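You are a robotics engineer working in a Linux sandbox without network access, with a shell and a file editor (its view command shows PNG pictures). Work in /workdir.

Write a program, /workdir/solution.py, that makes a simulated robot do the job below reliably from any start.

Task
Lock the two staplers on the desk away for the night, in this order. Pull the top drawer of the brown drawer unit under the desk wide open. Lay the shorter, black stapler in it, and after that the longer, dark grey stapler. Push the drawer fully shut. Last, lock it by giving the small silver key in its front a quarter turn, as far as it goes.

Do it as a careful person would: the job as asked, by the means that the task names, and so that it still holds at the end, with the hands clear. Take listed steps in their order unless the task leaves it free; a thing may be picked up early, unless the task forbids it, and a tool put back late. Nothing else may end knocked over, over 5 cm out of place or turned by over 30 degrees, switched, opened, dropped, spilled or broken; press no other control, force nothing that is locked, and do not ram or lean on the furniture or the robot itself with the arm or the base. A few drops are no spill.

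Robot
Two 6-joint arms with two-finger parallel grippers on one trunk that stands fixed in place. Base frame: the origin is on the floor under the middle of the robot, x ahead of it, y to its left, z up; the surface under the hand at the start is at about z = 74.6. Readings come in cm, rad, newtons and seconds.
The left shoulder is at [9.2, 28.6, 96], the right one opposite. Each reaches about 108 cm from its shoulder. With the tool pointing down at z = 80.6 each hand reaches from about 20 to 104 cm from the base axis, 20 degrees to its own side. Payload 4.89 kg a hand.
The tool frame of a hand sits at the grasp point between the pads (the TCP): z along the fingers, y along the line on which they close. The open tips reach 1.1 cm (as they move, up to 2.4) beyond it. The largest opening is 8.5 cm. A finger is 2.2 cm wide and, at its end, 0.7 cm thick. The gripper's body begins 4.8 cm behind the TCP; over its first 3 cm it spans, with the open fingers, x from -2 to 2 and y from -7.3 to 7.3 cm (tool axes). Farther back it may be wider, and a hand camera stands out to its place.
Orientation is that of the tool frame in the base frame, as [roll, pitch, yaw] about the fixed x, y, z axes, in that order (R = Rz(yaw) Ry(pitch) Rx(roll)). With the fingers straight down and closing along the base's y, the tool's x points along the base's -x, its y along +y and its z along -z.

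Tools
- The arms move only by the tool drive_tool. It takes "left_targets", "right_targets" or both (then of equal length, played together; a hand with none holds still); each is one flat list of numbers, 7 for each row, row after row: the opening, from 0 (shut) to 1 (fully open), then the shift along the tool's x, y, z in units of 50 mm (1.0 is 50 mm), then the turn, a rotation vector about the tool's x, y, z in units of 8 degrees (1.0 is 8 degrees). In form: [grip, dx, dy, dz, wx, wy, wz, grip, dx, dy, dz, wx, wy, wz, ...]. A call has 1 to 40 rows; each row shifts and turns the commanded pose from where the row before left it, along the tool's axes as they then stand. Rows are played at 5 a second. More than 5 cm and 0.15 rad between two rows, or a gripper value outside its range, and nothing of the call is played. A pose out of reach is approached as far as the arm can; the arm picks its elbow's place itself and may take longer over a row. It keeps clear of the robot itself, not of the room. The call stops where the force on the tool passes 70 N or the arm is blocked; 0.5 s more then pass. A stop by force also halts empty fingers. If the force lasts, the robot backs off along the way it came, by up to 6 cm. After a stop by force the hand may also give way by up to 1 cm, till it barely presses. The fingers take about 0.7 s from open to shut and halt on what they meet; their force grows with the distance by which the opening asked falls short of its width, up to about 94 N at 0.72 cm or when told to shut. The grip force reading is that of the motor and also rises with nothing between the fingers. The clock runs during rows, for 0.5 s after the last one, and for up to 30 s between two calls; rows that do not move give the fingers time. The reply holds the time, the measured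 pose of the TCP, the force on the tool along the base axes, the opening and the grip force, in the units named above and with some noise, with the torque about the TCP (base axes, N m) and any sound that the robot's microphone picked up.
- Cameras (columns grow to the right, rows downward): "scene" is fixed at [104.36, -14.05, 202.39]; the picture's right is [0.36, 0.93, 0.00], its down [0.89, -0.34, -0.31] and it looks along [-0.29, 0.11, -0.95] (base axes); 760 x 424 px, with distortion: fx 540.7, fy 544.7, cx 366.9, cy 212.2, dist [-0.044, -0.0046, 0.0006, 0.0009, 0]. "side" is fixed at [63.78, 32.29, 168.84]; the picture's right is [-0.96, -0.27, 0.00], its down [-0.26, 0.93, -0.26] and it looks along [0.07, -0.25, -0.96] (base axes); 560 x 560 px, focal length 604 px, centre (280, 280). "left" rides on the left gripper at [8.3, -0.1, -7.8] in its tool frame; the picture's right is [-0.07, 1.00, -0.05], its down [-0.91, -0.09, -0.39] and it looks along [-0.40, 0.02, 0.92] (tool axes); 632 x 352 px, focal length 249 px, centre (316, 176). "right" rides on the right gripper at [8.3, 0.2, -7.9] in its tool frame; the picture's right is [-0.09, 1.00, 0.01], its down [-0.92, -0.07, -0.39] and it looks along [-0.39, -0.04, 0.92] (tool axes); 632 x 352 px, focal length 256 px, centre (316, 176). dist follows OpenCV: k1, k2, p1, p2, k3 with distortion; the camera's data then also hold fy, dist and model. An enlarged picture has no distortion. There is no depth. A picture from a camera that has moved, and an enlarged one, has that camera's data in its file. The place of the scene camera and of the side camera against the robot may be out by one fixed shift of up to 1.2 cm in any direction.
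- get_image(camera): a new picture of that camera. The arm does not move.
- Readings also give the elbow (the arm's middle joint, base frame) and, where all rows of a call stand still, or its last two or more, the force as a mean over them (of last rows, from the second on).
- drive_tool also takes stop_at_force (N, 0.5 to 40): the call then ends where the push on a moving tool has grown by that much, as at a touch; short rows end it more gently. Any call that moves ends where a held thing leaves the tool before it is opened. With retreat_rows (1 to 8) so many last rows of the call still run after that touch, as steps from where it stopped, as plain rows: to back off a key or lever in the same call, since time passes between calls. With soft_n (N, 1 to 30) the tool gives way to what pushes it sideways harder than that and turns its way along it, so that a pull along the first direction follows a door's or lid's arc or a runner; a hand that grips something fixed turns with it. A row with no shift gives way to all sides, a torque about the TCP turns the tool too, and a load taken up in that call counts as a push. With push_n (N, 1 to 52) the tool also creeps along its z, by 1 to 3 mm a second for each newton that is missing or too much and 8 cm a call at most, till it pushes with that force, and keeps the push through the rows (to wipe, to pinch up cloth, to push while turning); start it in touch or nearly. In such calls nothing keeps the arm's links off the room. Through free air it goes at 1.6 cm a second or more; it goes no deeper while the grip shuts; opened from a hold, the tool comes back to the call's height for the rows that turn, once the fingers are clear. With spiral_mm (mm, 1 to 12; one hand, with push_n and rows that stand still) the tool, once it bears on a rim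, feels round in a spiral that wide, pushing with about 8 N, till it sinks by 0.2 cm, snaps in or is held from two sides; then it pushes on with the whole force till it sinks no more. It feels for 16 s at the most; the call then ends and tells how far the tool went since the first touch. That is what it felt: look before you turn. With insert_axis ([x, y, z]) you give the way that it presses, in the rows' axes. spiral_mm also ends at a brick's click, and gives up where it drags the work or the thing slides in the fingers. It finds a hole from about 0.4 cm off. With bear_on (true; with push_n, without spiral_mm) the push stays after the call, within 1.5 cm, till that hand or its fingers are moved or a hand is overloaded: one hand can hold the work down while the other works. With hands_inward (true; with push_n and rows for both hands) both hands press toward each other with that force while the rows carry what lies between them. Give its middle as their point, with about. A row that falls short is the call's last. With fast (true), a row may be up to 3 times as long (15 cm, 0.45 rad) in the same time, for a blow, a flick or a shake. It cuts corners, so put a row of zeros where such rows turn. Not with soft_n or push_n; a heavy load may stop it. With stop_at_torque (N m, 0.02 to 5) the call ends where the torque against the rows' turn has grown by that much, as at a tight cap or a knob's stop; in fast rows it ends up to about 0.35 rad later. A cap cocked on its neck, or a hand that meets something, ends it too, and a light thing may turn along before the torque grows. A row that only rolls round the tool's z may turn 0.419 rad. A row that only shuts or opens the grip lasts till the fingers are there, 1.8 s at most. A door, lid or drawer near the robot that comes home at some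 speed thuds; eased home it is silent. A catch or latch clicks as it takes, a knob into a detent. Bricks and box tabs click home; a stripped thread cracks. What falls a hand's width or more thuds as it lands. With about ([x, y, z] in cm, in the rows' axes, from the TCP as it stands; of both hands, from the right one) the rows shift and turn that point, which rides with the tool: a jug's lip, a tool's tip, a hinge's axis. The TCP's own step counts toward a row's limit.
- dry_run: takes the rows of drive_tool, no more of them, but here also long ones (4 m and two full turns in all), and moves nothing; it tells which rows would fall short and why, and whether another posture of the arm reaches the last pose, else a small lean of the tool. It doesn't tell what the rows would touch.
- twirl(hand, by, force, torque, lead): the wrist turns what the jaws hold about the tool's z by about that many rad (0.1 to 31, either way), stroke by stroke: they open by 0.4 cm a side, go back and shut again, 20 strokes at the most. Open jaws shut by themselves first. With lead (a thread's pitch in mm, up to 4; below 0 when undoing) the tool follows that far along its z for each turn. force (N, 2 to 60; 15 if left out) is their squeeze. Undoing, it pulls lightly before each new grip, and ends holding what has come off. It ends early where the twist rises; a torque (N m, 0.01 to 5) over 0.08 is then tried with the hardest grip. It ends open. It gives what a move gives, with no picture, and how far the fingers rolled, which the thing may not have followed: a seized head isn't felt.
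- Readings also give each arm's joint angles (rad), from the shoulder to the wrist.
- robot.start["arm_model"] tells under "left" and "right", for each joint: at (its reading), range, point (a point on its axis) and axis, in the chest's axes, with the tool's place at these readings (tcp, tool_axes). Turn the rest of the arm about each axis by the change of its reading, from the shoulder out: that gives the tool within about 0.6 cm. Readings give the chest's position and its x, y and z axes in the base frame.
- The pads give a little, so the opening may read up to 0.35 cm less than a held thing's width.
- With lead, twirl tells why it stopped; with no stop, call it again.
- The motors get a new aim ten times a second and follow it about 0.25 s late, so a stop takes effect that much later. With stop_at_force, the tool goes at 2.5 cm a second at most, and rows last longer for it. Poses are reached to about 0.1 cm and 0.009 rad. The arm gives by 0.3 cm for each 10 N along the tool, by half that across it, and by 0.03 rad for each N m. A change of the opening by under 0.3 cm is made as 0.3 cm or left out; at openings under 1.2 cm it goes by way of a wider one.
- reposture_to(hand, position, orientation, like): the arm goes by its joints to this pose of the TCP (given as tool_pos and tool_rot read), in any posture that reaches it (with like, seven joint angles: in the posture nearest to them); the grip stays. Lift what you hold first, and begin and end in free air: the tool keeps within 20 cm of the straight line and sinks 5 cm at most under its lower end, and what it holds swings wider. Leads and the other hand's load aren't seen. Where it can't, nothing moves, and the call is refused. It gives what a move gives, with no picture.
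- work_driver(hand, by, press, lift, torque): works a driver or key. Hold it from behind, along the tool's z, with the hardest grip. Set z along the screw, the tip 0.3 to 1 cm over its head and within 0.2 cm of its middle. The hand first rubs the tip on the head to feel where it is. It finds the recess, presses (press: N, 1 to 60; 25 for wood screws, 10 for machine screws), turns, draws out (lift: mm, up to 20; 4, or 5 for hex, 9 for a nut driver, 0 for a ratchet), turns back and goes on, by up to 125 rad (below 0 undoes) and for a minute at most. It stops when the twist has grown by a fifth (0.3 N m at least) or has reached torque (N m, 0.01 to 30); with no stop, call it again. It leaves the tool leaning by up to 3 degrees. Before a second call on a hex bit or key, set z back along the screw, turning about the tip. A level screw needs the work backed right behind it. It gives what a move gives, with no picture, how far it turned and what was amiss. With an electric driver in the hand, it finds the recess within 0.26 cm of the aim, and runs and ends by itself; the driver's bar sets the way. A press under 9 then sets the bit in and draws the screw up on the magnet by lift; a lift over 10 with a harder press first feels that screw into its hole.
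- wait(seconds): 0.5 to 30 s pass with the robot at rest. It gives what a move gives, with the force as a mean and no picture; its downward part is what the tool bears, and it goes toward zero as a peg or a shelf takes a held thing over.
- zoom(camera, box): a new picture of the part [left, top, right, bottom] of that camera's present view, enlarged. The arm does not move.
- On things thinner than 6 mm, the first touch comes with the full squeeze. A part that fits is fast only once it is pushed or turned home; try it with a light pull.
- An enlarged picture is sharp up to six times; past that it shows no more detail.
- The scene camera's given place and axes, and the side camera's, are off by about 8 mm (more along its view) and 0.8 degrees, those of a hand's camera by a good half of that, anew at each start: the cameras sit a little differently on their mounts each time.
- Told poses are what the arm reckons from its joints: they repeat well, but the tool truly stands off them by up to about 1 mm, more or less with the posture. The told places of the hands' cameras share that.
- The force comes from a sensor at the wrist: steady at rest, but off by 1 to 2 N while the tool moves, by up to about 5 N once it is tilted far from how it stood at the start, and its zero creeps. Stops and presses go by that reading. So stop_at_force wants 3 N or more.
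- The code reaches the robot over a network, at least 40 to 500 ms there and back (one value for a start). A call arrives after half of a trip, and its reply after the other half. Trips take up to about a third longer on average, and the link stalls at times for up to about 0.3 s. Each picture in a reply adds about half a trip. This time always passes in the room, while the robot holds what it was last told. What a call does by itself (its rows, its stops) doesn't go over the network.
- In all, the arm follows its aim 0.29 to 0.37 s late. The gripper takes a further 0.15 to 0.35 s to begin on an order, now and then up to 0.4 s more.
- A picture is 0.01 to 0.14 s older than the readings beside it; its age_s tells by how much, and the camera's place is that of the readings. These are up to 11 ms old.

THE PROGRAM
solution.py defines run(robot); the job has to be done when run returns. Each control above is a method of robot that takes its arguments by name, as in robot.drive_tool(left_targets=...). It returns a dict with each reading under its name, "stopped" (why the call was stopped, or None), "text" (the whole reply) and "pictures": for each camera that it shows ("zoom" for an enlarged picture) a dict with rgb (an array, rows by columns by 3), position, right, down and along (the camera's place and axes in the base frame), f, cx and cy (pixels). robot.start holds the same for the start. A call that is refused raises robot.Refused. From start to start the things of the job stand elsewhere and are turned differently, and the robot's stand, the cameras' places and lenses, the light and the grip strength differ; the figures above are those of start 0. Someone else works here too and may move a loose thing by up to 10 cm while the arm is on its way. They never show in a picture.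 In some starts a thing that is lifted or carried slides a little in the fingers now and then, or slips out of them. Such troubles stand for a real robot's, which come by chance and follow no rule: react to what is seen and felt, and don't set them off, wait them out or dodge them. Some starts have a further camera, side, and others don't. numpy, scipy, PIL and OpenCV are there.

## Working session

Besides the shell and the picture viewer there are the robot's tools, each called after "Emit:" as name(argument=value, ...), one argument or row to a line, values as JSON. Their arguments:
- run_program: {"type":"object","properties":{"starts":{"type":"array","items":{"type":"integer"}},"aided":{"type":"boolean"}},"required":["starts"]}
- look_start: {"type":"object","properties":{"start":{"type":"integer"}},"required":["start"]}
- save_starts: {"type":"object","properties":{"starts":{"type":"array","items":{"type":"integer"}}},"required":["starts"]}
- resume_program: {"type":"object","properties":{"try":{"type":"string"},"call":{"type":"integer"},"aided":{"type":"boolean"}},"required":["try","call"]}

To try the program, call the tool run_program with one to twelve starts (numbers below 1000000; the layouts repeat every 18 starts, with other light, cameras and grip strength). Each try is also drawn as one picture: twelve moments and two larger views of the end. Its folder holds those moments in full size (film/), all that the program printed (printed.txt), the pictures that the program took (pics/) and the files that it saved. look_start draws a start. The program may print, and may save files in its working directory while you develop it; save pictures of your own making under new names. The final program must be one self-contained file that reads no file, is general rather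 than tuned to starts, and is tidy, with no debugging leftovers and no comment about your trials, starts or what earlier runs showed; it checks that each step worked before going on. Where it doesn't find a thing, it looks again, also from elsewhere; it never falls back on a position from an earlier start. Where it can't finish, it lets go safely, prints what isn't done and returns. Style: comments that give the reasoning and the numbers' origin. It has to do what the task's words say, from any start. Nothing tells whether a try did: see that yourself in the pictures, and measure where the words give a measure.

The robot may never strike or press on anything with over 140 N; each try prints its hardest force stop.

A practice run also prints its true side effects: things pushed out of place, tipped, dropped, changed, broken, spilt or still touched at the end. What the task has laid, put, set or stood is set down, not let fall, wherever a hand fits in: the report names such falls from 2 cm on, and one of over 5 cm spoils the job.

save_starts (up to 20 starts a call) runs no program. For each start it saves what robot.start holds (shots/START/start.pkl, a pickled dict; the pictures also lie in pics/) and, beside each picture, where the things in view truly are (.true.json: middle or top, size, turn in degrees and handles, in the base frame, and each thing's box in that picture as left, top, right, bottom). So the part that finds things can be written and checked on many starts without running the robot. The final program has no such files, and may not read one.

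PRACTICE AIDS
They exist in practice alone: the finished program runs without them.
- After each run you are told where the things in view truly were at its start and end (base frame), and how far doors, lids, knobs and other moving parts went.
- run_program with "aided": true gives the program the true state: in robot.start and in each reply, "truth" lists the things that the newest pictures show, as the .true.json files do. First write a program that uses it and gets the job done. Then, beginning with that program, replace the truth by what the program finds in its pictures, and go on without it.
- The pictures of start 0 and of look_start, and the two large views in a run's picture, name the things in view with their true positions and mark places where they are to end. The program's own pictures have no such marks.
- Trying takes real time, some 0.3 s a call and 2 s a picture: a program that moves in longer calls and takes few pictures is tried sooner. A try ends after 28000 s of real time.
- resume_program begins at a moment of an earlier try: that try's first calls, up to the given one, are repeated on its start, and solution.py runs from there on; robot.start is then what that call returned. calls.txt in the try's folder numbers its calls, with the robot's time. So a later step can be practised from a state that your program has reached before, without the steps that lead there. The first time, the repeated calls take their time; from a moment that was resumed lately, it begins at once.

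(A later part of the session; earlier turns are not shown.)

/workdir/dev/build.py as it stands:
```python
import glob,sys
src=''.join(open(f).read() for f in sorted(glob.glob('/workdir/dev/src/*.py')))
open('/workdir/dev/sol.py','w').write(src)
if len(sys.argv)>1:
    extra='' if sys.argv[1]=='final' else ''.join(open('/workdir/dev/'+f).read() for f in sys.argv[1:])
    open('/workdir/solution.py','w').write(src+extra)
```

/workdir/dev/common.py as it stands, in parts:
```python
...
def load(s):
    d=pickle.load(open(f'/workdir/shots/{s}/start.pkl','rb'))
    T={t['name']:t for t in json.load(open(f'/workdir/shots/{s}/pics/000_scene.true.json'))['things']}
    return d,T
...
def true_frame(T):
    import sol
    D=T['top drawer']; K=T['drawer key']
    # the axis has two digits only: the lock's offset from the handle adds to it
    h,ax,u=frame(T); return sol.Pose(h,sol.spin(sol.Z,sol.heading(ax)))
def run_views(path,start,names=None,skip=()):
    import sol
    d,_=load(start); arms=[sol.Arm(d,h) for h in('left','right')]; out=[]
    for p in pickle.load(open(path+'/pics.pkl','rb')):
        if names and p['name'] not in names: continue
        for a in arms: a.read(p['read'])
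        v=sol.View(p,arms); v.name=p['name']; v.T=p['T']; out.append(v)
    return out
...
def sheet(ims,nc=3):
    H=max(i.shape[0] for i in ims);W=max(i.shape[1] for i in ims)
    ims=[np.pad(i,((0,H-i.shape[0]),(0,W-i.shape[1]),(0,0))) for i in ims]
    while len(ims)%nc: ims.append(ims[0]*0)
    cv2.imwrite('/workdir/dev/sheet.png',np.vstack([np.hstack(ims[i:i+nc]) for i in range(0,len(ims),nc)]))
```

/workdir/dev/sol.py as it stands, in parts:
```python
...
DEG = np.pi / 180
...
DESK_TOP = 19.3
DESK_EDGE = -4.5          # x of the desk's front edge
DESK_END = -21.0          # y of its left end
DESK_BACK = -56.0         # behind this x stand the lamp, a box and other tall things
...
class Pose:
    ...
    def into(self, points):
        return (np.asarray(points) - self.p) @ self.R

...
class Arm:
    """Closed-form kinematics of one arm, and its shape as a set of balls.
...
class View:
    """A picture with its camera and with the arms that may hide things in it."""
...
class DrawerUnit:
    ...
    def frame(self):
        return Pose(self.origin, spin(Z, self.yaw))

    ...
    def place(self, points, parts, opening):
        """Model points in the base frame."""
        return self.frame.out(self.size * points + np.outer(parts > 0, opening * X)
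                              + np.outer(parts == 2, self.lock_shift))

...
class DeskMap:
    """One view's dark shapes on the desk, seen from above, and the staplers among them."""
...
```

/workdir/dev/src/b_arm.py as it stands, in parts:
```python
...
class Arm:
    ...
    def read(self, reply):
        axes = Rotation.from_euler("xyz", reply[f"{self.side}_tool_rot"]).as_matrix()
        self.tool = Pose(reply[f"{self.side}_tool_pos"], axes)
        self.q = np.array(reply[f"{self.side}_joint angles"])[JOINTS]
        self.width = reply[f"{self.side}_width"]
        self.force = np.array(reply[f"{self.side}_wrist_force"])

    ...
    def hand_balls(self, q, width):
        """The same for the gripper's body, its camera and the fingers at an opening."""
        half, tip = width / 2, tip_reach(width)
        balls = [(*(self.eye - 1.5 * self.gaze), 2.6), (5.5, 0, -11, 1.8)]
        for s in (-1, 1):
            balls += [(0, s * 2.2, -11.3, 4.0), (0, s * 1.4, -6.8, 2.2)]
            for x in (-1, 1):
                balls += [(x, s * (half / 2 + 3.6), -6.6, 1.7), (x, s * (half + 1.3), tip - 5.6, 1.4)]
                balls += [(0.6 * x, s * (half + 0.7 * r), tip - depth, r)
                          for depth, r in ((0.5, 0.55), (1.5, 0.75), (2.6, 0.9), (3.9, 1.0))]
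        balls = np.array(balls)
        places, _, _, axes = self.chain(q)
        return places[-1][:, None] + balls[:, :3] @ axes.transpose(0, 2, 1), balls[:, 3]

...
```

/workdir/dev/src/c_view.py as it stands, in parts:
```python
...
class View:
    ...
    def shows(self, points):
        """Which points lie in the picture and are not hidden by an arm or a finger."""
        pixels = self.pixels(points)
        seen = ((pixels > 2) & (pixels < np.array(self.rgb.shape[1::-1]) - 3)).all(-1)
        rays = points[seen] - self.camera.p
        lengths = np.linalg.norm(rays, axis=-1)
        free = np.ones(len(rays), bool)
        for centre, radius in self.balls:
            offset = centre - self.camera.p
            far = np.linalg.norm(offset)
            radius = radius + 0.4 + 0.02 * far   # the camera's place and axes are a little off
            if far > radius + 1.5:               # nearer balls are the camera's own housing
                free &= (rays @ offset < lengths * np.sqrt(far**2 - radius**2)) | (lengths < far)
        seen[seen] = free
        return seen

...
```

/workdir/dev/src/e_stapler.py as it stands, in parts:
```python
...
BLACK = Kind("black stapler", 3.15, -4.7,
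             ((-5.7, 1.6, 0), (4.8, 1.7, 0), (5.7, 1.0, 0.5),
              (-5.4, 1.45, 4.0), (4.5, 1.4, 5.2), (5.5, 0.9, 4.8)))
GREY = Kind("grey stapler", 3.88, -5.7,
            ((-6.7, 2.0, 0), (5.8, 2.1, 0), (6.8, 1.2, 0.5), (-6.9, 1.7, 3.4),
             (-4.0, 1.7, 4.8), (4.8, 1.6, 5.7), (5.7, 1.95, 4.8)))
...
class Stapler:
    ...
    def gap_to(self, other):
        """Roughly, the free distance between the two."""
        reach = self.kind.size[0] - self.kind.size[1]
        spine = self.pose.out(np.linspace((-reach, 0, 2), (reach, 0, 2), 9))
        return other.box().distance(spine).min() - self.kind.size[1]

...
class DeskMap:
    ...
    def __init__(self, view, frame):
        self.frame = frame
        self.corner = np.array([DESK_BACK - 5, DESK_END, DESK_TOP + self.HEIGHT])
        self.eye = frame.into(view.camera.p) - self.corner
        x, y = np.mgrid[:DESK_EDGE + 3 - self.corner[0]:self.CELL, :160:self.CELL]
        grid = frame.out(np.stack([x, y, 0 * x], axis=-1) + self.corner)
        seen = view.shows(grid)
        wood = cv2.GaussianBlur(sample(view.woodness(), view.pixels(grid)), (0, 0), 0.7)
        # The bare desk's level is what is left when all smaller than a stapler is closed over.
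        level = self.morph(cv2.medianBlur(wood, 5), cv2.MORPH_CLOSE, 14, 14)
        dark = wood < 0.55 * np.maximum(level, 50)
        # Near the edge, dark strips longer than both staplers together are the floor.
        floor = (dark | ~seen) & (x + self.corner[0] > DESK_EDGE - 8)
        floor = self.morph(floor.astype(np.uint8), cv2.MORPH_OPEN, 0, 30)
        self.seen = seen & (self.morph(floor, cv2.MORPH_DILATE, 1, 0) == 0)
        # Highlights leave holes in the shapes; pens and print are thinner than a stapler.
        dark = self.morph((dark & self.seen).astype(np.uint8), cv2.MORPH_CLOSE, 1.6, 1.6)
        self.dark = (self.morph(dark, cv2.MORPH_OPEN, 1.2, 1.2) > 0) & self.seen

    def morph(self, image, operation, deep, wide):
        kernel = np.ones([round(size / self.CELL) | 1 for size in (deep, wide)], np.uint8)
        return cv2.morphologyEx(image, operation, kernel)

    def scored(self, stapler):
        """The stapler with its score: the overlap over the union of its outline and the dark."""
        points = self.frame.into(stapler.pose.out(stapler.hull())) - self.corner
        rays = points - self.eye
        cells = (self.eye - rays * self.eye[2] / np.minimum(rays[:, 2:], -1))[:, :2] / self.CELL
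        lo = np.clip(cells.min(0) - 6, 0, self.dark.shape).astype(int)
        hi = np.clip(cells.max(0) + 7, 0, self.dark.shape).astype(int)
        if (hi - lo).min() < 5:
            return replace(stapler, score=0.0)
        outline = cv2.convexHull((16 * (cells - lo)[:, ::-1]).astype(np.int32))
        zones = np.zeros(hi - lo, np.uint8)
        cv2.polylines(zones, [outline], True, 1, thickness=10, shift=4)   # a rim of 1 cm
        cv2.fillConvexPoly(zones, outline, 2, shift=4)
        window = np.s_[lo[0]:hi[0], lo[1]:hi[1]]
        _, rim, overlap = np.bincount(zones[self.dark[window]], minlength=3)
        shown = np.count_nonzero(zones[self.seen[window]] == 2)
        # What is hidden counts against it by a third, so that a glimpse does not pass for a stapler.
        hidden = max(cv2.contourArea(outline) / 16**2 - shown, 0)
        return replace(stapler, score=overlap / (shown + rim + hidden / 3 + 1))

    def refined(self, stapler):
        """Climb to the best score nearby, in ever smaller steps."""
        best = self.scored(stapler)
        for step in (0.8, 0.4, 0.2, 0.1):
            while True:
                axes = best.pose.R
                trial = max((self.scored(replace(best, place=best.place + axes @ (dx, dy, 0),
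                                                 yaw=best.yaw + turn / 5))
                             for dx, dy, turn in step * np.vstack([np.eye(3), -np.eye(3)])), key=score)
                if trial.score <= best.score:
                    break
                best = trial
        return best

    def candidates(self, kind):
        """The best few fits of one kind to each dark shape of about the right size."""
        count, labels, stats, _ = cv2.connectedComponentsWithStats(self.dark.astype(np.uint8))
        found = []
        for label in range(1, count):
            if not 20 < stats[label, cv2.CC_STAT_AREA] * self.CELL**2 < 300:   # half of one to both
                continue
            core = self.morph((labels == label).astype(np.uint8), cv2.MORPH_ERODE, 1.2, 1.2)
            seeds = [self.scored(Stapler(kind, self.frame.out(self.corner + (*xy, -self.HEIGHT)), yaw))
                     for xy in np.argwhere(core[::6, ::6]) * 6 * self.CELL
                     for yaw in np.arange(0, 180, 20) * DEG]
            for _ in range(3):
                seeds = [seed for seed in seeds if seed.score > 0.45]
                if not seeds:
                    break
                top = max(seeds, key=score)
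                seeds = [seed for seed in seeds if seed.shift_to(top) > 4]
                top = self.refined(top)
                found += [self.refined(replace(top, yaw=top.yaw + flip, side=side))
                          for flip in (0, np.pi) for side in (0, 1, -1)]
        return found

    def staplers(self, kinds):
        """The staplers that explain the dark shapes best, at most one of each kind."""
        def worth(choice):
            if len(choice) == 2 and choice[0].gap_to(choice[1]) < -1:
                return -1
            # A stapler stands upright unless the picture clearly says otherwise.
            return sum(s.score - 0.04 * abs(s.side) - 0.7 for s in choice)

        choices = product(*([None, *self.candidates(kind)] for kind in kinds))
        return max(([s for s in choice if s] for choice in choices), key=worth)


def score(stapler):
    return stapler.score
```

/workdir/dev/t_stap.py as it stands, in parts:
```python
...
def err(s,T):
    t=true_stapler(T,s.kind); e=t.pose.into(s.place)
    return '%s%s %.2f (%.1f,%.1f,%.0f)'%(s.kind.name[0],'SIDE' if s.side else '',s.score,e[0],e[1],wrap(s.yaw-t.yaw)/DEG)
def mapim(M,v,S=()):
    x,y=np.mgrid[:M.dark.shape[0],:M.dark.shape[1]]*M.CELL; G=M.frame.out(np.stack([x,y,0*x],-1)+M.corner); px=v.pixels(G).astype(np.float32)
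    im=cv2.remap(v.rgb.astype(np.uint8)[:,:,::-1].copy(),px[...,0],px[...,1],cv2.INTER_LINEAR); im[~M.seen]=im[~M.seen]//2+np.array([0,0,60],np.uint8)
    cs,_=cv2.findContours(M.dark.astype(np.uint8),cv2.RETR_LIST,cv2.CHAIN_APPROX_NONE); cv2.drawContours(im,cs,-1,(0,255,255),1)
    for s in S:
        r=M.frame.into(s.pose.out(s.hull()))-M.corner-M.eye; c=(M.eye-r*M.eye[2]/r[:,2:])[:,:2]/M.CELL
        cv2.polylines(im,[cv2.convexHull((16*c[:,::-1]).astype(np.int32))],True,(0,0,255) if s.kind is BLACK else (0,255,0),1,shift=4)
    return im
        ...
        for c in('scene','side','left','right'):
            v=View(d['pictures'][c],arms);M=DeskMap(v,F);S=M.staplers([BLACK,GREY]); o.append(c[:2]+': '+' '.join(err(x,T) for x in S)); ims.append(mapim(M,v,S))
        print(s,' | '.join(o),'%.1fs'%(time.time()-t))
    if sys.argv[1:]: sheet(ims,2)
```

View /workdir/dev/sheet.png

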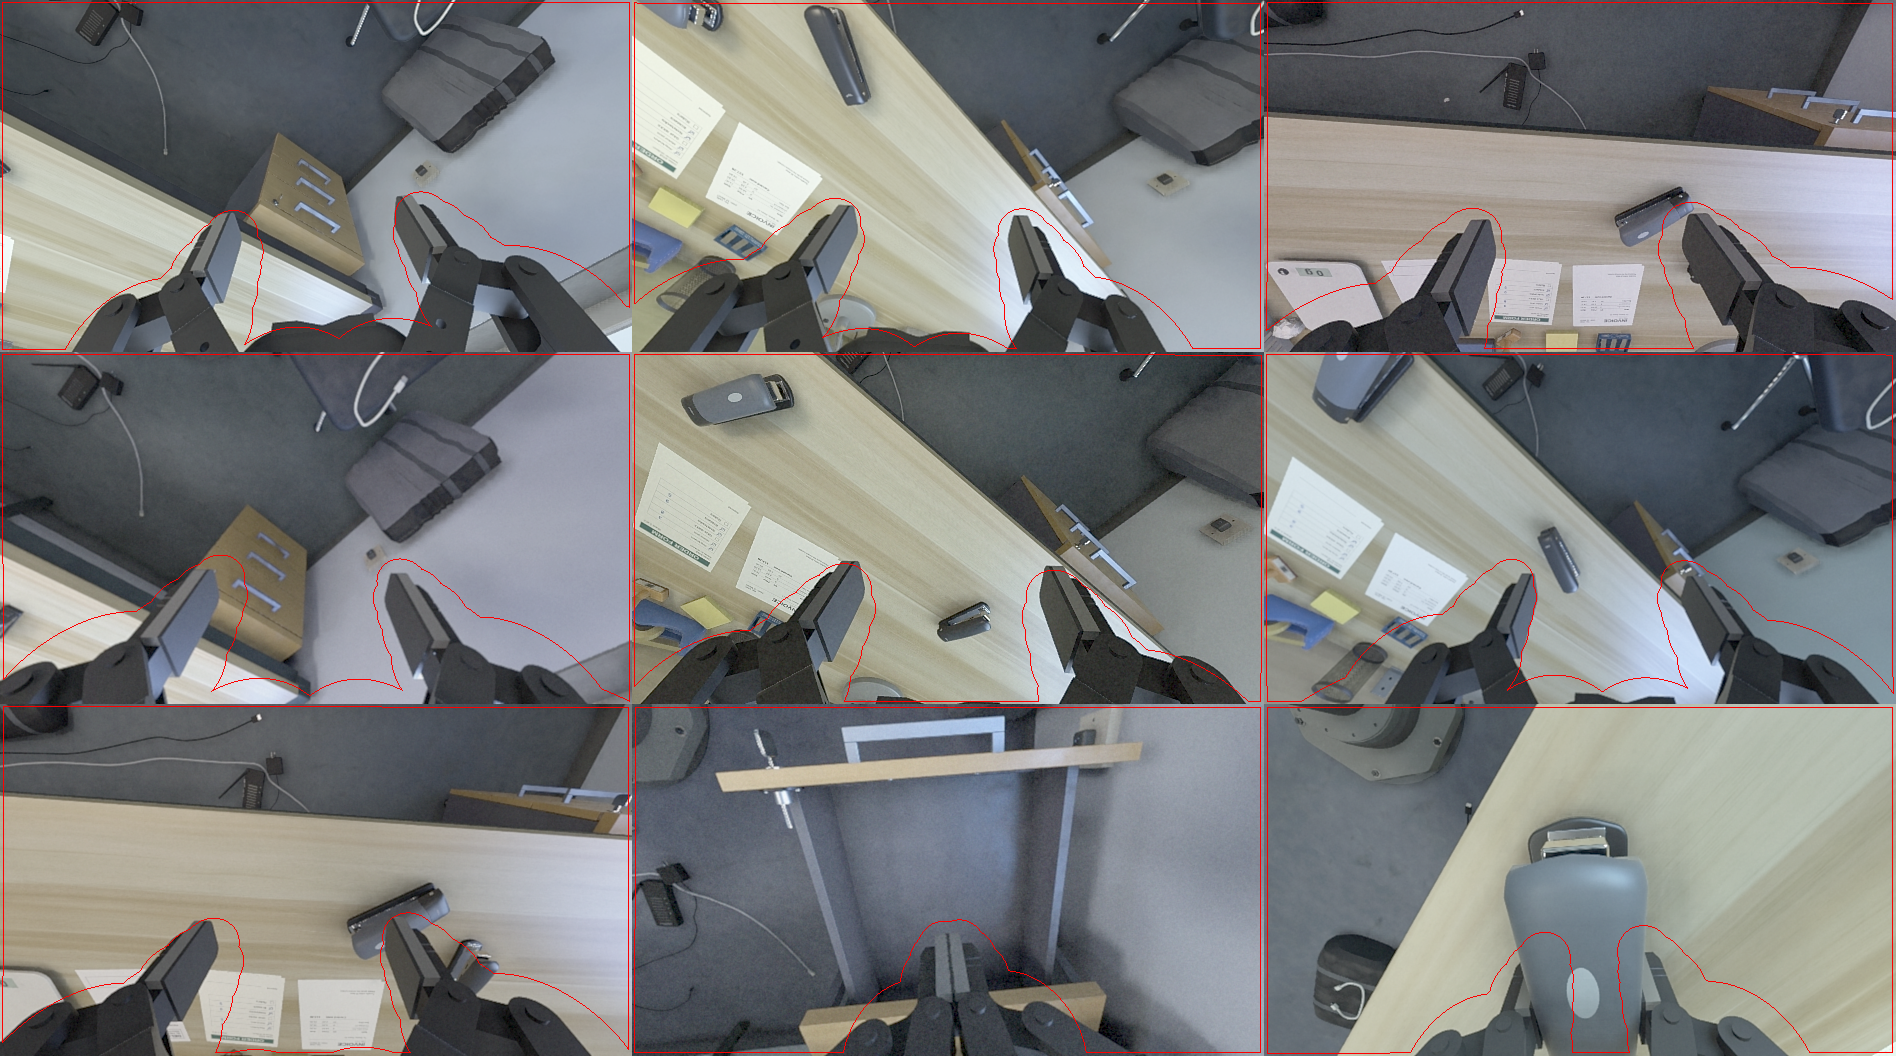

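```bash
cd /workdir/dev && python3 - <<'E'
p='src/b_arm.py'; s=open(p).read()
s=s.replace("(0, s * 1.4, -6.8, 2.2)","(0, s * 1.4, -7.6, 2.8)"); open(p,'w').write(s)
p='src/c_view.py'; s=open(p).read()
s=s.replace("radius + 0.4 + 0.02 * far ","radius + 0.7 + 0.015 * far"); s=s.replace("* far  # the","* far   # the").replace("if far > radius + 1.5:               #","if far > radius + 1.5:                #"); open(p,'w').write(s)
p='src/e_stapler.py'; s=open(p).read()
s=s.replace("DESK_BACK - 5, DESK_END, ","DESK_BACK - 5, DESK_END + 6, ").replace(":160:",":140:")
old=s[s.index("        shown = np.count_nonzero"):s.index("    def refined")]
new='''        _, rim_shown, shown = np.bincount(zones[self.seen[window]], minlength=3)
        # Hidden cells count half against it, so that a glimpse does not pass for a stapler.
        whole = cv2.contourArea(outline) / 16**2 + 5 * cv2.arcLength(outline, True) / 16 + np.pi * 5**2
        hidden = max(whole - shown - rim_shown, 0)
        return replace(stapler, score=overlap / (shown + rim + hidden / 2 + 1))

'''
s=s.replace(old,new)
old=s[s.index("    def staplers(self"):]
new='''
def score(stapler):
    """A sighting's merit. A stapler stands upright unless the picture clearly says otherwise."""
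    return stapler.score - 0.05 * abs(stapler.side)


def likeliest(sightings):
    """The sightings that explain the pictures best: one of each kind at most, not in one place."""
    def worth(choice):
        if len(choice) == 2 and choice[0].gap_to(choice[1]) < -1:
            return -1
        return sum(score(stapler) - 0.65 for stapler in choice)   # in full view they score 0.8 to 0.95

    choices = product(*([None] + [s for s in sightings if s.kind is kind] for kind in (BLACK, GREY)))
    return max(([stapler for stapler in choice if stapler] for choice in choices), key=worth)

'''
s=s.replace(old,new)
s=s.replace("        return found\n","        return [stapler for stapler in found if self.frame.into(stapler.place)[0] > DESK_BACK + 3]\n")
open(p,'w').write(s)
p='t_stap.py'; s=open(p).read()
s=s.replace("S=M.staplers([BLACK,GREY]);","C=M.candidates(BLACK)+M.candidates(GREY); A+=C; S=likeliest(C);").replace("o=[];t=","A=[];o=[];t=").replace("print(s,' | '","print(s,'ALL',*[err(x,T) for x in likeliest(A)],'||',' | '")
open(p,'w').write(s)
E
python3 build.py; python3 t_stap.py
```

```text
0 ALL b 0.94 (0.2,0.2,3) g 0.93 (0.2,-0.2,-0) || sc: b 0.94 (-1.6,-1.6,0) g 0.71 (-0.6,2.0,-175) | si: b 0.94 (0.2,0.2,3) | le:  | ri: b 0.92 (-0.1,-0.6,3) g 0.93 (0.2,-0.2,-0) 2.3s
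1 ALL b 0.95 (0.2,-1.2,1) g 0.92 (0.4,-1.2,-180) || sc: b 0.91 (0.5,-2.5,1) g 0.88 (2.2,-1.2,-4) | si: b 0.95 (0.2,-1.2,1) g 0.92 (0.4,-1.2,-180) | le:  | ri: b 0.92 (-0.3,-0.3,-1) g 0.91 (-0.2,-0.4,1) 3.3s
2 ALL b 0.93 (-0.8,0.4,-179) g 0.93 (0.1,0.4,1) || sc: b 0.93 (-0.8,0.4,-179) g 0.92 (-0.4,0.2,2) | si: b 0.87 (1.4,-0.3,-2) g 0.87 (1.9,-1.1,-4) | le: b 0.86 (0.9,0.3,2) | ri: b 0.92 (0.2,0.9,-1) g 0.93 (0.1,0.4,1) 3.8s
3 ALL b 0.93 (1.6,4.9,-1) g 0.88 (-5.4,-2.6,4) || sc:  | si: b 0.93 (1.6,4.9,-1) g 0.88 (-5.4,-2.6,4) | le:  | ri: b 0.88 (-0.5,-0.6,3) 2.0s
4 ALL b 0.95 (0.5,-0.5,2) g 0.92 (-0.7,-0.2,-179) || sc: b 0.95 (0.5,-0.5,2) g 0.92 (-0.7,-0.2,-179) | si: b 0.88 (-0.5,-0.6,-2) g 0.88 (0.1,0.8,1) | le: b 0.92 (-0.1,0.0,-1) | ri: g 0.67 (0.4,-0.9,-4) 3.3s
5 ALL b 0.92 (0.2,0.1,-1) g 0.93 (0.5,-0.5,0) || sc: b 0.90 (1.0,0.5,2) g 0.93 (0.5,-0.5,0) | si: g 0.91 (-0.6,0.5,-3) | le:  | ri: b 0.92 (0.2,0.1,-1) g 0.93 (0.1,0.1,-1) 2.1s
6 ALL b 0.93 (-0.3,-1.0,1) g 0.89 (0.6,0.6,-178) || sc: b 0.93 (-0.3,-1.0,1) g 0.89 (0.6,0.6,-178) | si: b 0.91 (0.3,-0.2,1) g 0.87 (-0.2,0.3,3) | le:  | ri: b 0.87 (-1.1,-0.1,-179) g 0.86 (0.6,-1.0,2) 3.2s
7 ALL b 0.95 (-1.1,-0.5,1) g 0.91 (-1.6,-1.5,-0) || sc: b 0.92 (-2.3,-1.6,1) g 0.91 (-1.6,-1.5,-0) | si: b 0.80 (0.2,-1.1,174) g 0.88 (2.0,-1.3,-1) | le:  | ri: b 0.95 (-1.1,-0.5,1) 3.7s
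8 ALL b 0.94 (0.4,-1.3,1) g 0.93 (0.4,0.2,1) || sc: b 0.94 (0.4,-1.3,1) g 0.72 (1.0,-1.8,179) | si: g 0.92 (-1.8,-0.4,2) | le:  | ri: b 0.87 (1.1,0.3,1) g 0.93 (0.4,0.2,1) 2.0s
9 ALL b 0.94 (1.7,-1.2,179) g 0.90 (-0.2,-0.2,178) || sc: b 0.94 (1.7,-1.2,179) g 0.89 (-0.3,2.4,-2) | si: b 0.91 (0.0,-1.7,4) g 0.90 (1.9,1.4,3) | le: b 0.88 (-0.7,0.4,1) g 0.90 (-0.2,-0.2,178) | ri: b 0.87 (-0.5,0.4,-3) g 0.87 (-0.1,-0.4,2) 4.1s
10 ALL b 0.79 (0.7,-0.1,169) g 0.91 (0.5,-0.2,2) || sc: b 0.67 (5.1,16.5,67) | si: b 0.89 (3.8,13.9,-117) | le:  | ri: b 0.79 (0.7,-0.1,169) g 0.91 (0.5,-0.2,2) 2.1s
11 ALL b 0.94 (-0.5,-1.7,0) g 0.94 (-0.3,1.0,0) || sc: b 0.94 (-0.5,-1.7,0) g 0.94 (-0.3,1.0,0) | si: b 0.86 (-0.4,1.4,3) g 0.88 (0.7,-1.3,2) | le:  | ri: g 0.89 (0.3,0.3,2) 3.5s
12 ALL b 0.91 (0.3,1.8,0) g 0.89 (0.7,0.1,1) || sc: b 0.91 (0.3,1.8,0) g 0.78 (-1.2,0.8,-179) | si: b 0.91 (-1.5,50.4,-28) | le:  | ri: b 0.91 (0.7,1.1,2) g 0.89 (0.7,0.1,1) 3.3s
13 ALL b 0.90 (-2.1,-0.1,4) g 0.92 (0.9,-0.3,0) || sc: b 0.90 (-2.1,-0.1,4) | si: g 0.90 (-2.2,-1.9,1) | le:  | ri: b 0.88 (0.1,-0.6,-5) g 0.92 (0.9,-0.3,0) 2.3s
14 ALL b 0.96 (0.1,-0.9,1) g 0.91 (1.6,-0.5,-0) || sc: b 0.96 (0.1,-0.9,1) g 0.91 (1.6,-0.5,-0) | si:  | le: b 0.89 (0.5,-0.1,3) | ri: b 0.92 (0.2,0.1,2) g 0.88 (0.5,0.1,3) 2.9s
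15 ALL b 0.94 (-1.1,1.1,1) g 0.92 (-0.7,-1.4,1) || sc: b 0.94 (-1.1,1.1,1) g 0.92 (-0.7,-1.4,1) | si: g 0.91 (1.3,0.6,2) | le:  | ri: b 0.88 (0.0,0.3,-1) g 0.88 (-0.2,-0.1,3) 2.4s
16 ALL b 0.95 (0.8,0.5,0) g 0.71 (1.2,0.4,-2) || sc: b 0.95 (0.8,0.5,0) | si: b 0.91 (-0.7,0.8,-2) g 0.71 (1.2,0.4,-2) | le:  | ri: b 0.89 (-0.2,0.6,-1) 2.5s
17 ALL b 0.85 (-4.4,-1.5,-1) g 0.89 (1.9,2.8,178) || sc: b 0.84 (-0.7,-2.6,-1) g 0.89 (1.9,2.8,178) | si: b 0.85 (-4.4,-1.5,-1) g 0.86 (5.6,1.9,3) | le:  | ri: b 0.82 (-0.7,0.7,0) 2.2s
18 ALL b 0.95 (-1.2,0.4,-1) g 0.93 (1.4,0.5,-0) || sc: b 0.95 (-1.2,0.4,-1) g 0.93 (1.4,0.5,-0) | si: b 0.77 (-0.4,-0.8,178) g 0.84 (0.1,0.5,3) | le: b 0.89 (0.2,-0.1,-1) | ri: b 0.87 (-0.4,-1.6,5) g 0.90 (-0.1,0.3,1) 4.2s
19 ALL b 0.93 (-1.5,0.0,-0) g 0.91 (-1.3,-1.2,1) || sc: b 0.93 (-1.5,0.0,-0) g 0.91 (-1.3,-1.2,1) | si: b 0.85 (-1.6,-0.8,1) g 0.90 (-0.8,-2.0,3) | le:  | ri: b 0.91 (0.1,0.5,0) g 0.77 (0.1,0.6,4) 3.0s
20 ALL b 0.88 (-0.3,1.2,-2) g 0.91 (-0.9,0.6,1) || sc: b 0.86 (-1.1,0.6,2) g 0.91 (-0.9,0.6,1) | si: b 0.73 (1.1,0.4,-3) g 0.77 (1.3,0.2,-1) | le: b 0.88 (-0.3,1.2,-2) | ri: b 0.82 (-0.1,0.2,1) 2.4s
21 ALL b 0.95 (1.0,1.1,1) g 0.88 (-1.8,-0.4,-1) || sc: b 0.95 (1.0,1.1,1) g 0.88 (-1.8,-0.4,-1) | si: b 0.93 (0.2,2.4,1) g 0.70 (-0.0,-2.2,41) | le:  | ri: b 0.90 (0.1,0.2,4) g 0.77 (-0.0,0.0,4) 3.0s
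22 ALL b 0.92 (0.0,0.7,-2) g 0.93 (-1.3,0.6,-0) || sc: b 0.91 (0.3,-1.5,0) g 0.93 (-1.3,0.6,-0) | si: b 0.92 (0.0,0.7,-2) g 0.90 (0.8,-0.5,-0) | le: b 0.75 (-0.6,-0.1,-5) | ri: b 0.79 (8.9,14.7,133) 3.1s
23 ALL b 0.95 (0.1,0.1,-1) g 0.93 (0.2,0.1,-1) || sc: b 0.91 (1.6,0.8,0) g 0.82 (1.1,-2.1,4) | si: g 0.89 (0.7,-0.5,-7) | le:  | ri: b 0.95 (0.1,0.1,-1) g 0.93 (0.2,0.1,-1) 3.5s
24 ALL b 0.93 (-0.6,-2.6,1) g 0.89 (1.6,1.1,3) || sc: b 0.93 (-0.6,-2.6,1) | si: b 0.91 (-0.5,-1.1,-2) g 0.89 (1.6,1.1,3) | le:  | ri: b 0.90 (0.6,-0.8,2) g 0.88 (0.5,0.7,1) 2.9s
25 ALL b 0.95 (0.3,-0.3,1) g 0.92 (1.0,1.5,-0) || sc: b 0.94 (-0.2,-1.2,0) g 0.92 (-0.3,-1.4,-1) | si: b 0.93 (0.8,1.7,3) g 0.92 (1.0,1.5,-0) | le:  | ri: b 0.95 (0.3,-0.3,1) g 0.89 (1.2,0.1,-2) 3.2s
26 ALL b 0.93 (-0.9,0.5,1) g 0.94 (0.2,0.4,-1) || sc: b 0.93 (-1.0,-1.3,-176) g 0.88 (-0.2,-1.7,2) | si: b 0.93 (-0.9,0.5,1) g 0.88 (-0.9,-0.4,2) | le: b 0.83 (1.7,-0.0,-3) | ri: g 0.94 (0.2,0.4,-1) 3.6s
27 ALL b 0.90 (0.4,0.3,-1) g 0.92 (0.0,0.0,-1) || sc: b 0.86 (0.2,-0.6,-0) g 0.92 (0.0,0.0,-1) | si: b 0.74 (-1.8,-1.4,-4) g 0.90 (1.6,-1.0,1) | le: b 0.86 (0.2,0.5,-2) g 0.90 (-0.2,0.5,0) | ri: b 0.90 (0.4,0.3,-1) g 0.90 (-0.3,-0.2,1) 4.7s
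28 ALL b 0.90 (-0.6,0.5,-1) g 0.90 (0.2,-0.8,0) || sc: b 0.71 (-0.5,1.3,-178) | si: b 0.87 (3.0,-2.6,1) g 0.88 (1.0,3.7,0) | le:  | ri: b 0.90 (-0.6,0.5,-1) g 0.90 (0.2,-0.8,0) 2.7s
29 ALL b 0.93 (2.3,-0.7,-1) g 0.91 (-2.5,0.7,-1) || sc: b 0.93 (2.3,-0.7,-1) g 0.91 (-2.5,0.7,-1) | si: b 0.85 (3.7,2.4,2) g 0.86 (-3.2,-2.0,2) | le:  | ri: b 0.89 (12.8,-32.2,-15) 2.9s
30 ALL b 0.91 (0.2,0.8,1) g 0.88 (1.1,-1.5,2) || sc: b 0.91 (0.2,0.8,1) g 0.88 (-0.4,0.0,1) | si: b 0.91 (0.5,-0.9,0) g 0.88 (1.1,-1.5,2) | le:  | ri: bSIDE 0.76 (1.1,50.3,163) 3.1s
31 ALL b 0.83 (-1.0,0.7,-149) g 0.89 (-0.6,0.2,1) || sc:  | si: b 0.83 (-1.0,0.7,-149) g 0.89 (-0.6,0.2,1) | le: bSIDE 0.78 (-0.6,1.5,0) | ri: b 0.88 (41.5,-14.0,-143) 2.4s
32 ALL b 0.92 (-0.7,-0.7,1) g 0.86 (0.5,1.7,1) || sc: b 0.92 (-0.7,-0.7,1) | si: b 0.88 (9.8,-32.5,-78) | le: b 0.86 (-1.9,-0.8,2) | ri: b 0.89 (-0.4,-1.2,5) g 0.73 (-1.1,-0.8,-168) 2.5s
33 ALL b 0.92 (0.2,-1.2,179) g 0.94 (1.2,0.6,1) || sc: b 0.92 (0.2,-1.2,179) g 0.94 (1.2,0.6,1) | si: b 0.90 (-2.0,-0.9,0) g 0.87 (1.8,-2.0,-2) | le: b 0.88 (-0.2,0.3,-1) g 0.72 (-1.5,0.4,170) | ri: g 0.93 (0.1,-1.3,2) 3.7s
34 ALL b 0.90 (-0.2,-0.5,2) || sc:  | si: b 0.90 (-0.2,-0.5,2) | le:  | ri: b 0.89 (0.4,1.1,-2) 1.5s
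35 ALL b 0.87 (-1.2,0.1,-2) g 0.88 (-1.1,-0.3,180) || sc: b 0.86 (1.6,0.2,-180) g 0.88 (-1.1,-0.3,180) | si:  | le:  | ri: b 0.87 (-1.2,0.1,-2) g 0.86 (0.8,0.0,1) 1.8s
36 ALL b 0.96 (1.3,-2.7,-1) g 0.94 (-0.7,0.8,-1) || sc: b 0.96 (1.3,-2.7,-1) g 0.93 (-3.1,1.4,0) | si: b 0.95 (0.7,-1.5,0) g 0.79 (-1.2,0.7,1) | le:  | ri: b 0.91 (0.0,-1.3,2) g 0.94 (-0.7,0.8,-1) 3.0s
51 ALL b 0.95 (-0.3,-0.4,-180) g 0.91 (0.6,0.3,-1) || sc: b 0.95 (-0.3,-0.4,-180) g 0.91 (0.6,0.3,-1) | si: b 0.91 (-0.3,0.1,4) g 0.90 (0.3,-0.4,-1) | le: b 0.90 (0.1,0.4,-0) g 0.90 (0.0,0.3,0) | ri: b 0.90 (0.4,-0.4,-1) g 0.90 (0.2,0.1,-2) 4.6s
```

```bash
cd /workdir/dev && cat > t_stap2.py <<'E'
from t_stap import *
ims=[]
for s,c in((29,'right'),(30,'right'),(31,'right'),(32,'side'),(12,'side'),(17,'right')):
    d,T=load(s);F=true_frame(T);F.p[2]=T['black stapler']['foot_top_z'][0]-DESK_TOP;arms=[Arm(d,h) for h in('left','right')]
    v=View(d['pictures'][c],arms);M=DeskMap(v,F);S=likeliest(M.candidates(BLACK)+M.candidates(GREY)); ims.append(mapim(M,v,S))
d,T=load(0);F=true_frame(T)
for v in run_views('../runs/004_start0',0,['greyover','greygrip','blacover','blacgrip'])[:4]:
    M=DeskMap(v,F);C=M.candidates(BLACK)+M.candidates(GREY);S=likeliest(C); ims.append(mapim(M,v,S)); print(v.name,[err(x,v.T) for x in S],[err(x,v.T) for x in sorted(C,key=score)[::-1][:9]])
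sheet(ims,2)
E
python3 t_stap2.py
```

```text
greyover ['g 0.94 (-0.0,0.3,-0)'] ['g 0.94 (-0.0,0.3,-0)', 'g 0.94 (-0.1,0.3,-1)', 'g 0.94 (0.1,0.3,1)', 'g 0.89 (0.1,0.3,-180)', 'g 0.88 (0.1,0.3,-178)', 'g 0.88 (0.0,0.3,180)', 'b 0.80 (-5.8,-32.5,-37)', 'b 0.80 (-6.0,-32.4,-38)', 'b 0.80 (-6.0,-32.4,-38)']
greygrip [] []
blacover ['b 0.88 (0.0,-0.7,7)'] ['b 0.88 (0.0,-0.7,7)', 'b 0.87 (0.0,-0.6,5)', 'b 0.87 (0.0,-0.3,1)', 'b 0.86 (0.4,-0.7,-174)', 'b 0.85 (0.1,-0.5,-177)', 'b 0.83 (0.1,-0.3,-179)', 'g 0.82 (16.5,-27.7,44)', 'g 0.82 (16.6,-27.5,44)', 'g 0.82 (16.5,-27.6,42)']
blacgrip [] []
```

View /workdir/dev/sheet.png

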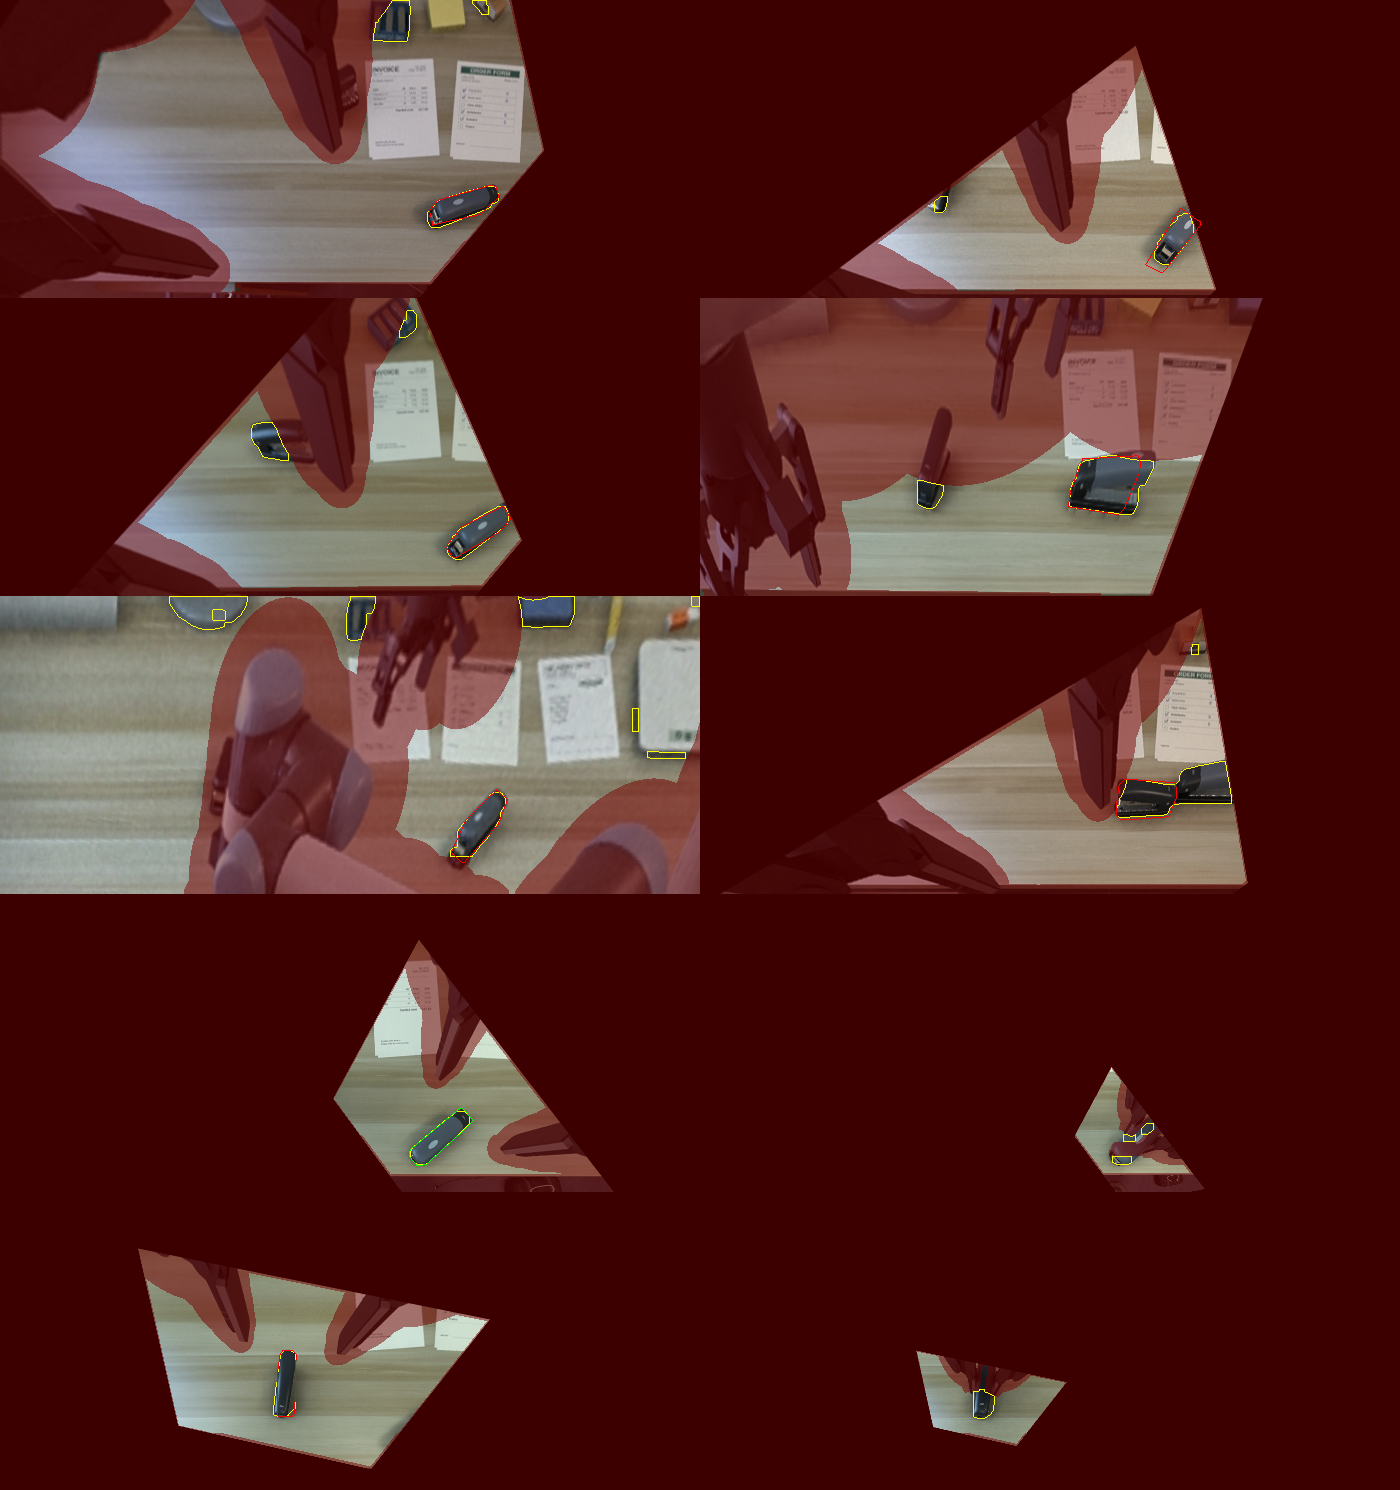

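```bash
cd /workdir/dev && cat room2.py; python3 - <<'E'
p='src/e_stapler.py'; s=open(p).read()
old=s[s.index("        # Near the edge, dark strips"):s.index("        # Highlights leave holes")]
new='''        self.seen = seen & ~self.floor(x + self.corner[0], y, seen * np.where(dark, 1, -1))
'''
s=s.replace(old,new).replace("0.55 * np.maximum","0.47 * np.maximum")
s=s.replace('''    def morph(self''','''    def floor(self, x, y, darkness):
        """The cells beyond the desk's edge, which a far camera's error shifts by some cm."""
        most, floor = 0, x > x.max()
        for slope in np.arange(-3, 3.1, 0.5) * DEG:
            rows = np.maximum((x - DESK_EDGE + 8 + slope * (y - 70)) / self.CELL, 0).astype(int)
            beyond = np.cumsum(np.bincount(rows.ravel(), darkness.ravel())[:0:-1])[::-1]
            if beyond.max() > most:
                most, floor = beyond.max(), rows > max(beyond.argmax() - 2, 0)
        return floor

    def morph(self''')
open(p,'w').write(s)
E
python3 build.py; python3 t_stap2.py
```

```text
from common import *
import warnings; warnings.simplefilter('ignore')
def grid(m,a0,u0,st,step=20,sa=1):
    m=(255*(m/255)**.5).astype(np.uint8)[:,:,::-1].copy()
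    for a in range(-200,200,step):
        y=int(sa*(a-a0)/st); cv2.line(m,(0,y),(m.shape[1],y),(0,160,160),1); cv2.putText(m,str(a),(0,y),0,.4,(0,255,255))
        x=int((u0-a)/st); cv2.line(m,(x,0),(x,m.shape[0]),(0,160,160),1); cv2.putText(m,str(a),(x,12),0,.4,(0,255,255))
    return m
X,Y=np.meshgrid(np.arange(40,-50,-.25),np.arange(75,-75,-.25),indexing='ij')
st=[]
for s in starts():
    d,T=load(s)
    for c in ('scene','side'):
        im,ok=ortho(d['pictures'][c],np.stack([X,Y,X*0+79.7],-1)); im=im.astype(np.float16); im[~ok]=np.nan; st.append(im)
m=grid(np.nan_to_num(np.nanmedian(np.array(st),0).astype(np.float32)),40,75,.25,10,-1)
outs=[m]
# plane sweeps for chair / suitcase with the same layout
A,U=np.meshgrid(np.arange(20,128,.3),np.arange(40,-60,-.3),indexing='ij')
row=[]
for dz in (-25,-18,-11,-4,25):
    st=[]
    for s in starts():
        d,T=load(s);h,ax,u=frame(T)
        G=h+A[...,None]*ax+U[...,None]*u+[0,0,dz]
        for c in ('scene','left','side'):
            im,ok=ortho(d['pictures'][c],G); im=im.astype(np.float16); im[~ok]=np.nan; st.append(im)
    outs.append(grid(np.nan_to_num(np.nanmedian(np.array(st),0).astype(np.float32)),20,40,.3)[:360])
r1=np.hstack(outs[:2]); r2=np.hstack(outs[2:])
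cv2.imwrite('room2.png',np.vstack([np.pad(r1,((0,0),(0,r2.shape[1]-r1.shape[1]),(0,0))),r2]))
greyover ['g 0.92 (0.2,0.2,1)'] ['g 0.92 (0.2,0.2,1)', 'g 0.91 (0.2,0.3,-1)', 'g 0.91 (0.1,0.4,-1)', 'g 0.88 (0.0,0.2,-179)', 'g 0.88 (-0.0,0.3,179)', 'g 0.87 (0.1,0.4,177)', 'b 0.83 (-6.0,-32.4,-38)', 'b 0.83 (-6.3,-32.0,-38)', 'b 0.81 (-6.0,-31.9,-42)']
greygrip [] ['b 0.54 (-6.8,-31.1,144)', 'bSIDE 0.56 (-6.7,-31.2,-45)', 'bSIDE 0.56 (-6.4,-31.2,-22)', 'bSIDE 0.55 (-6.3,-31.3,152)', 'bSIDE 0.54 (-6.3,-31.4,140)', 'g 0.48 (0.1,-0.6,10)', 'b 0.46 (-6.9,-30.8,-36)', 'g 0.39 (1.7,-0.3,-170)', 'gSIDE 0.42 (0.1,-0.4,-162)']
blacover ['b 0.95 (-0.1,-0.3,0)'] ['b 0.95 (-0.1,-0.3,0)', 'b 0.94 (-0.0,-0.3,1)', 'b 0.94 (-0.1,-0.3,2)', 'b 0.93 (0.1,-0.3,-179)', 'b 0.93 (0.1,-0.3,-178)', 'b 0.93 (0.1,-0.4,-178)', 'g 0.72 (17.0,-27.8,41)', 'g 0.72 (17.0,-27.5,41)', 'g 0.72 (17.0,-27.5,41)']
blacgrip [] []
```

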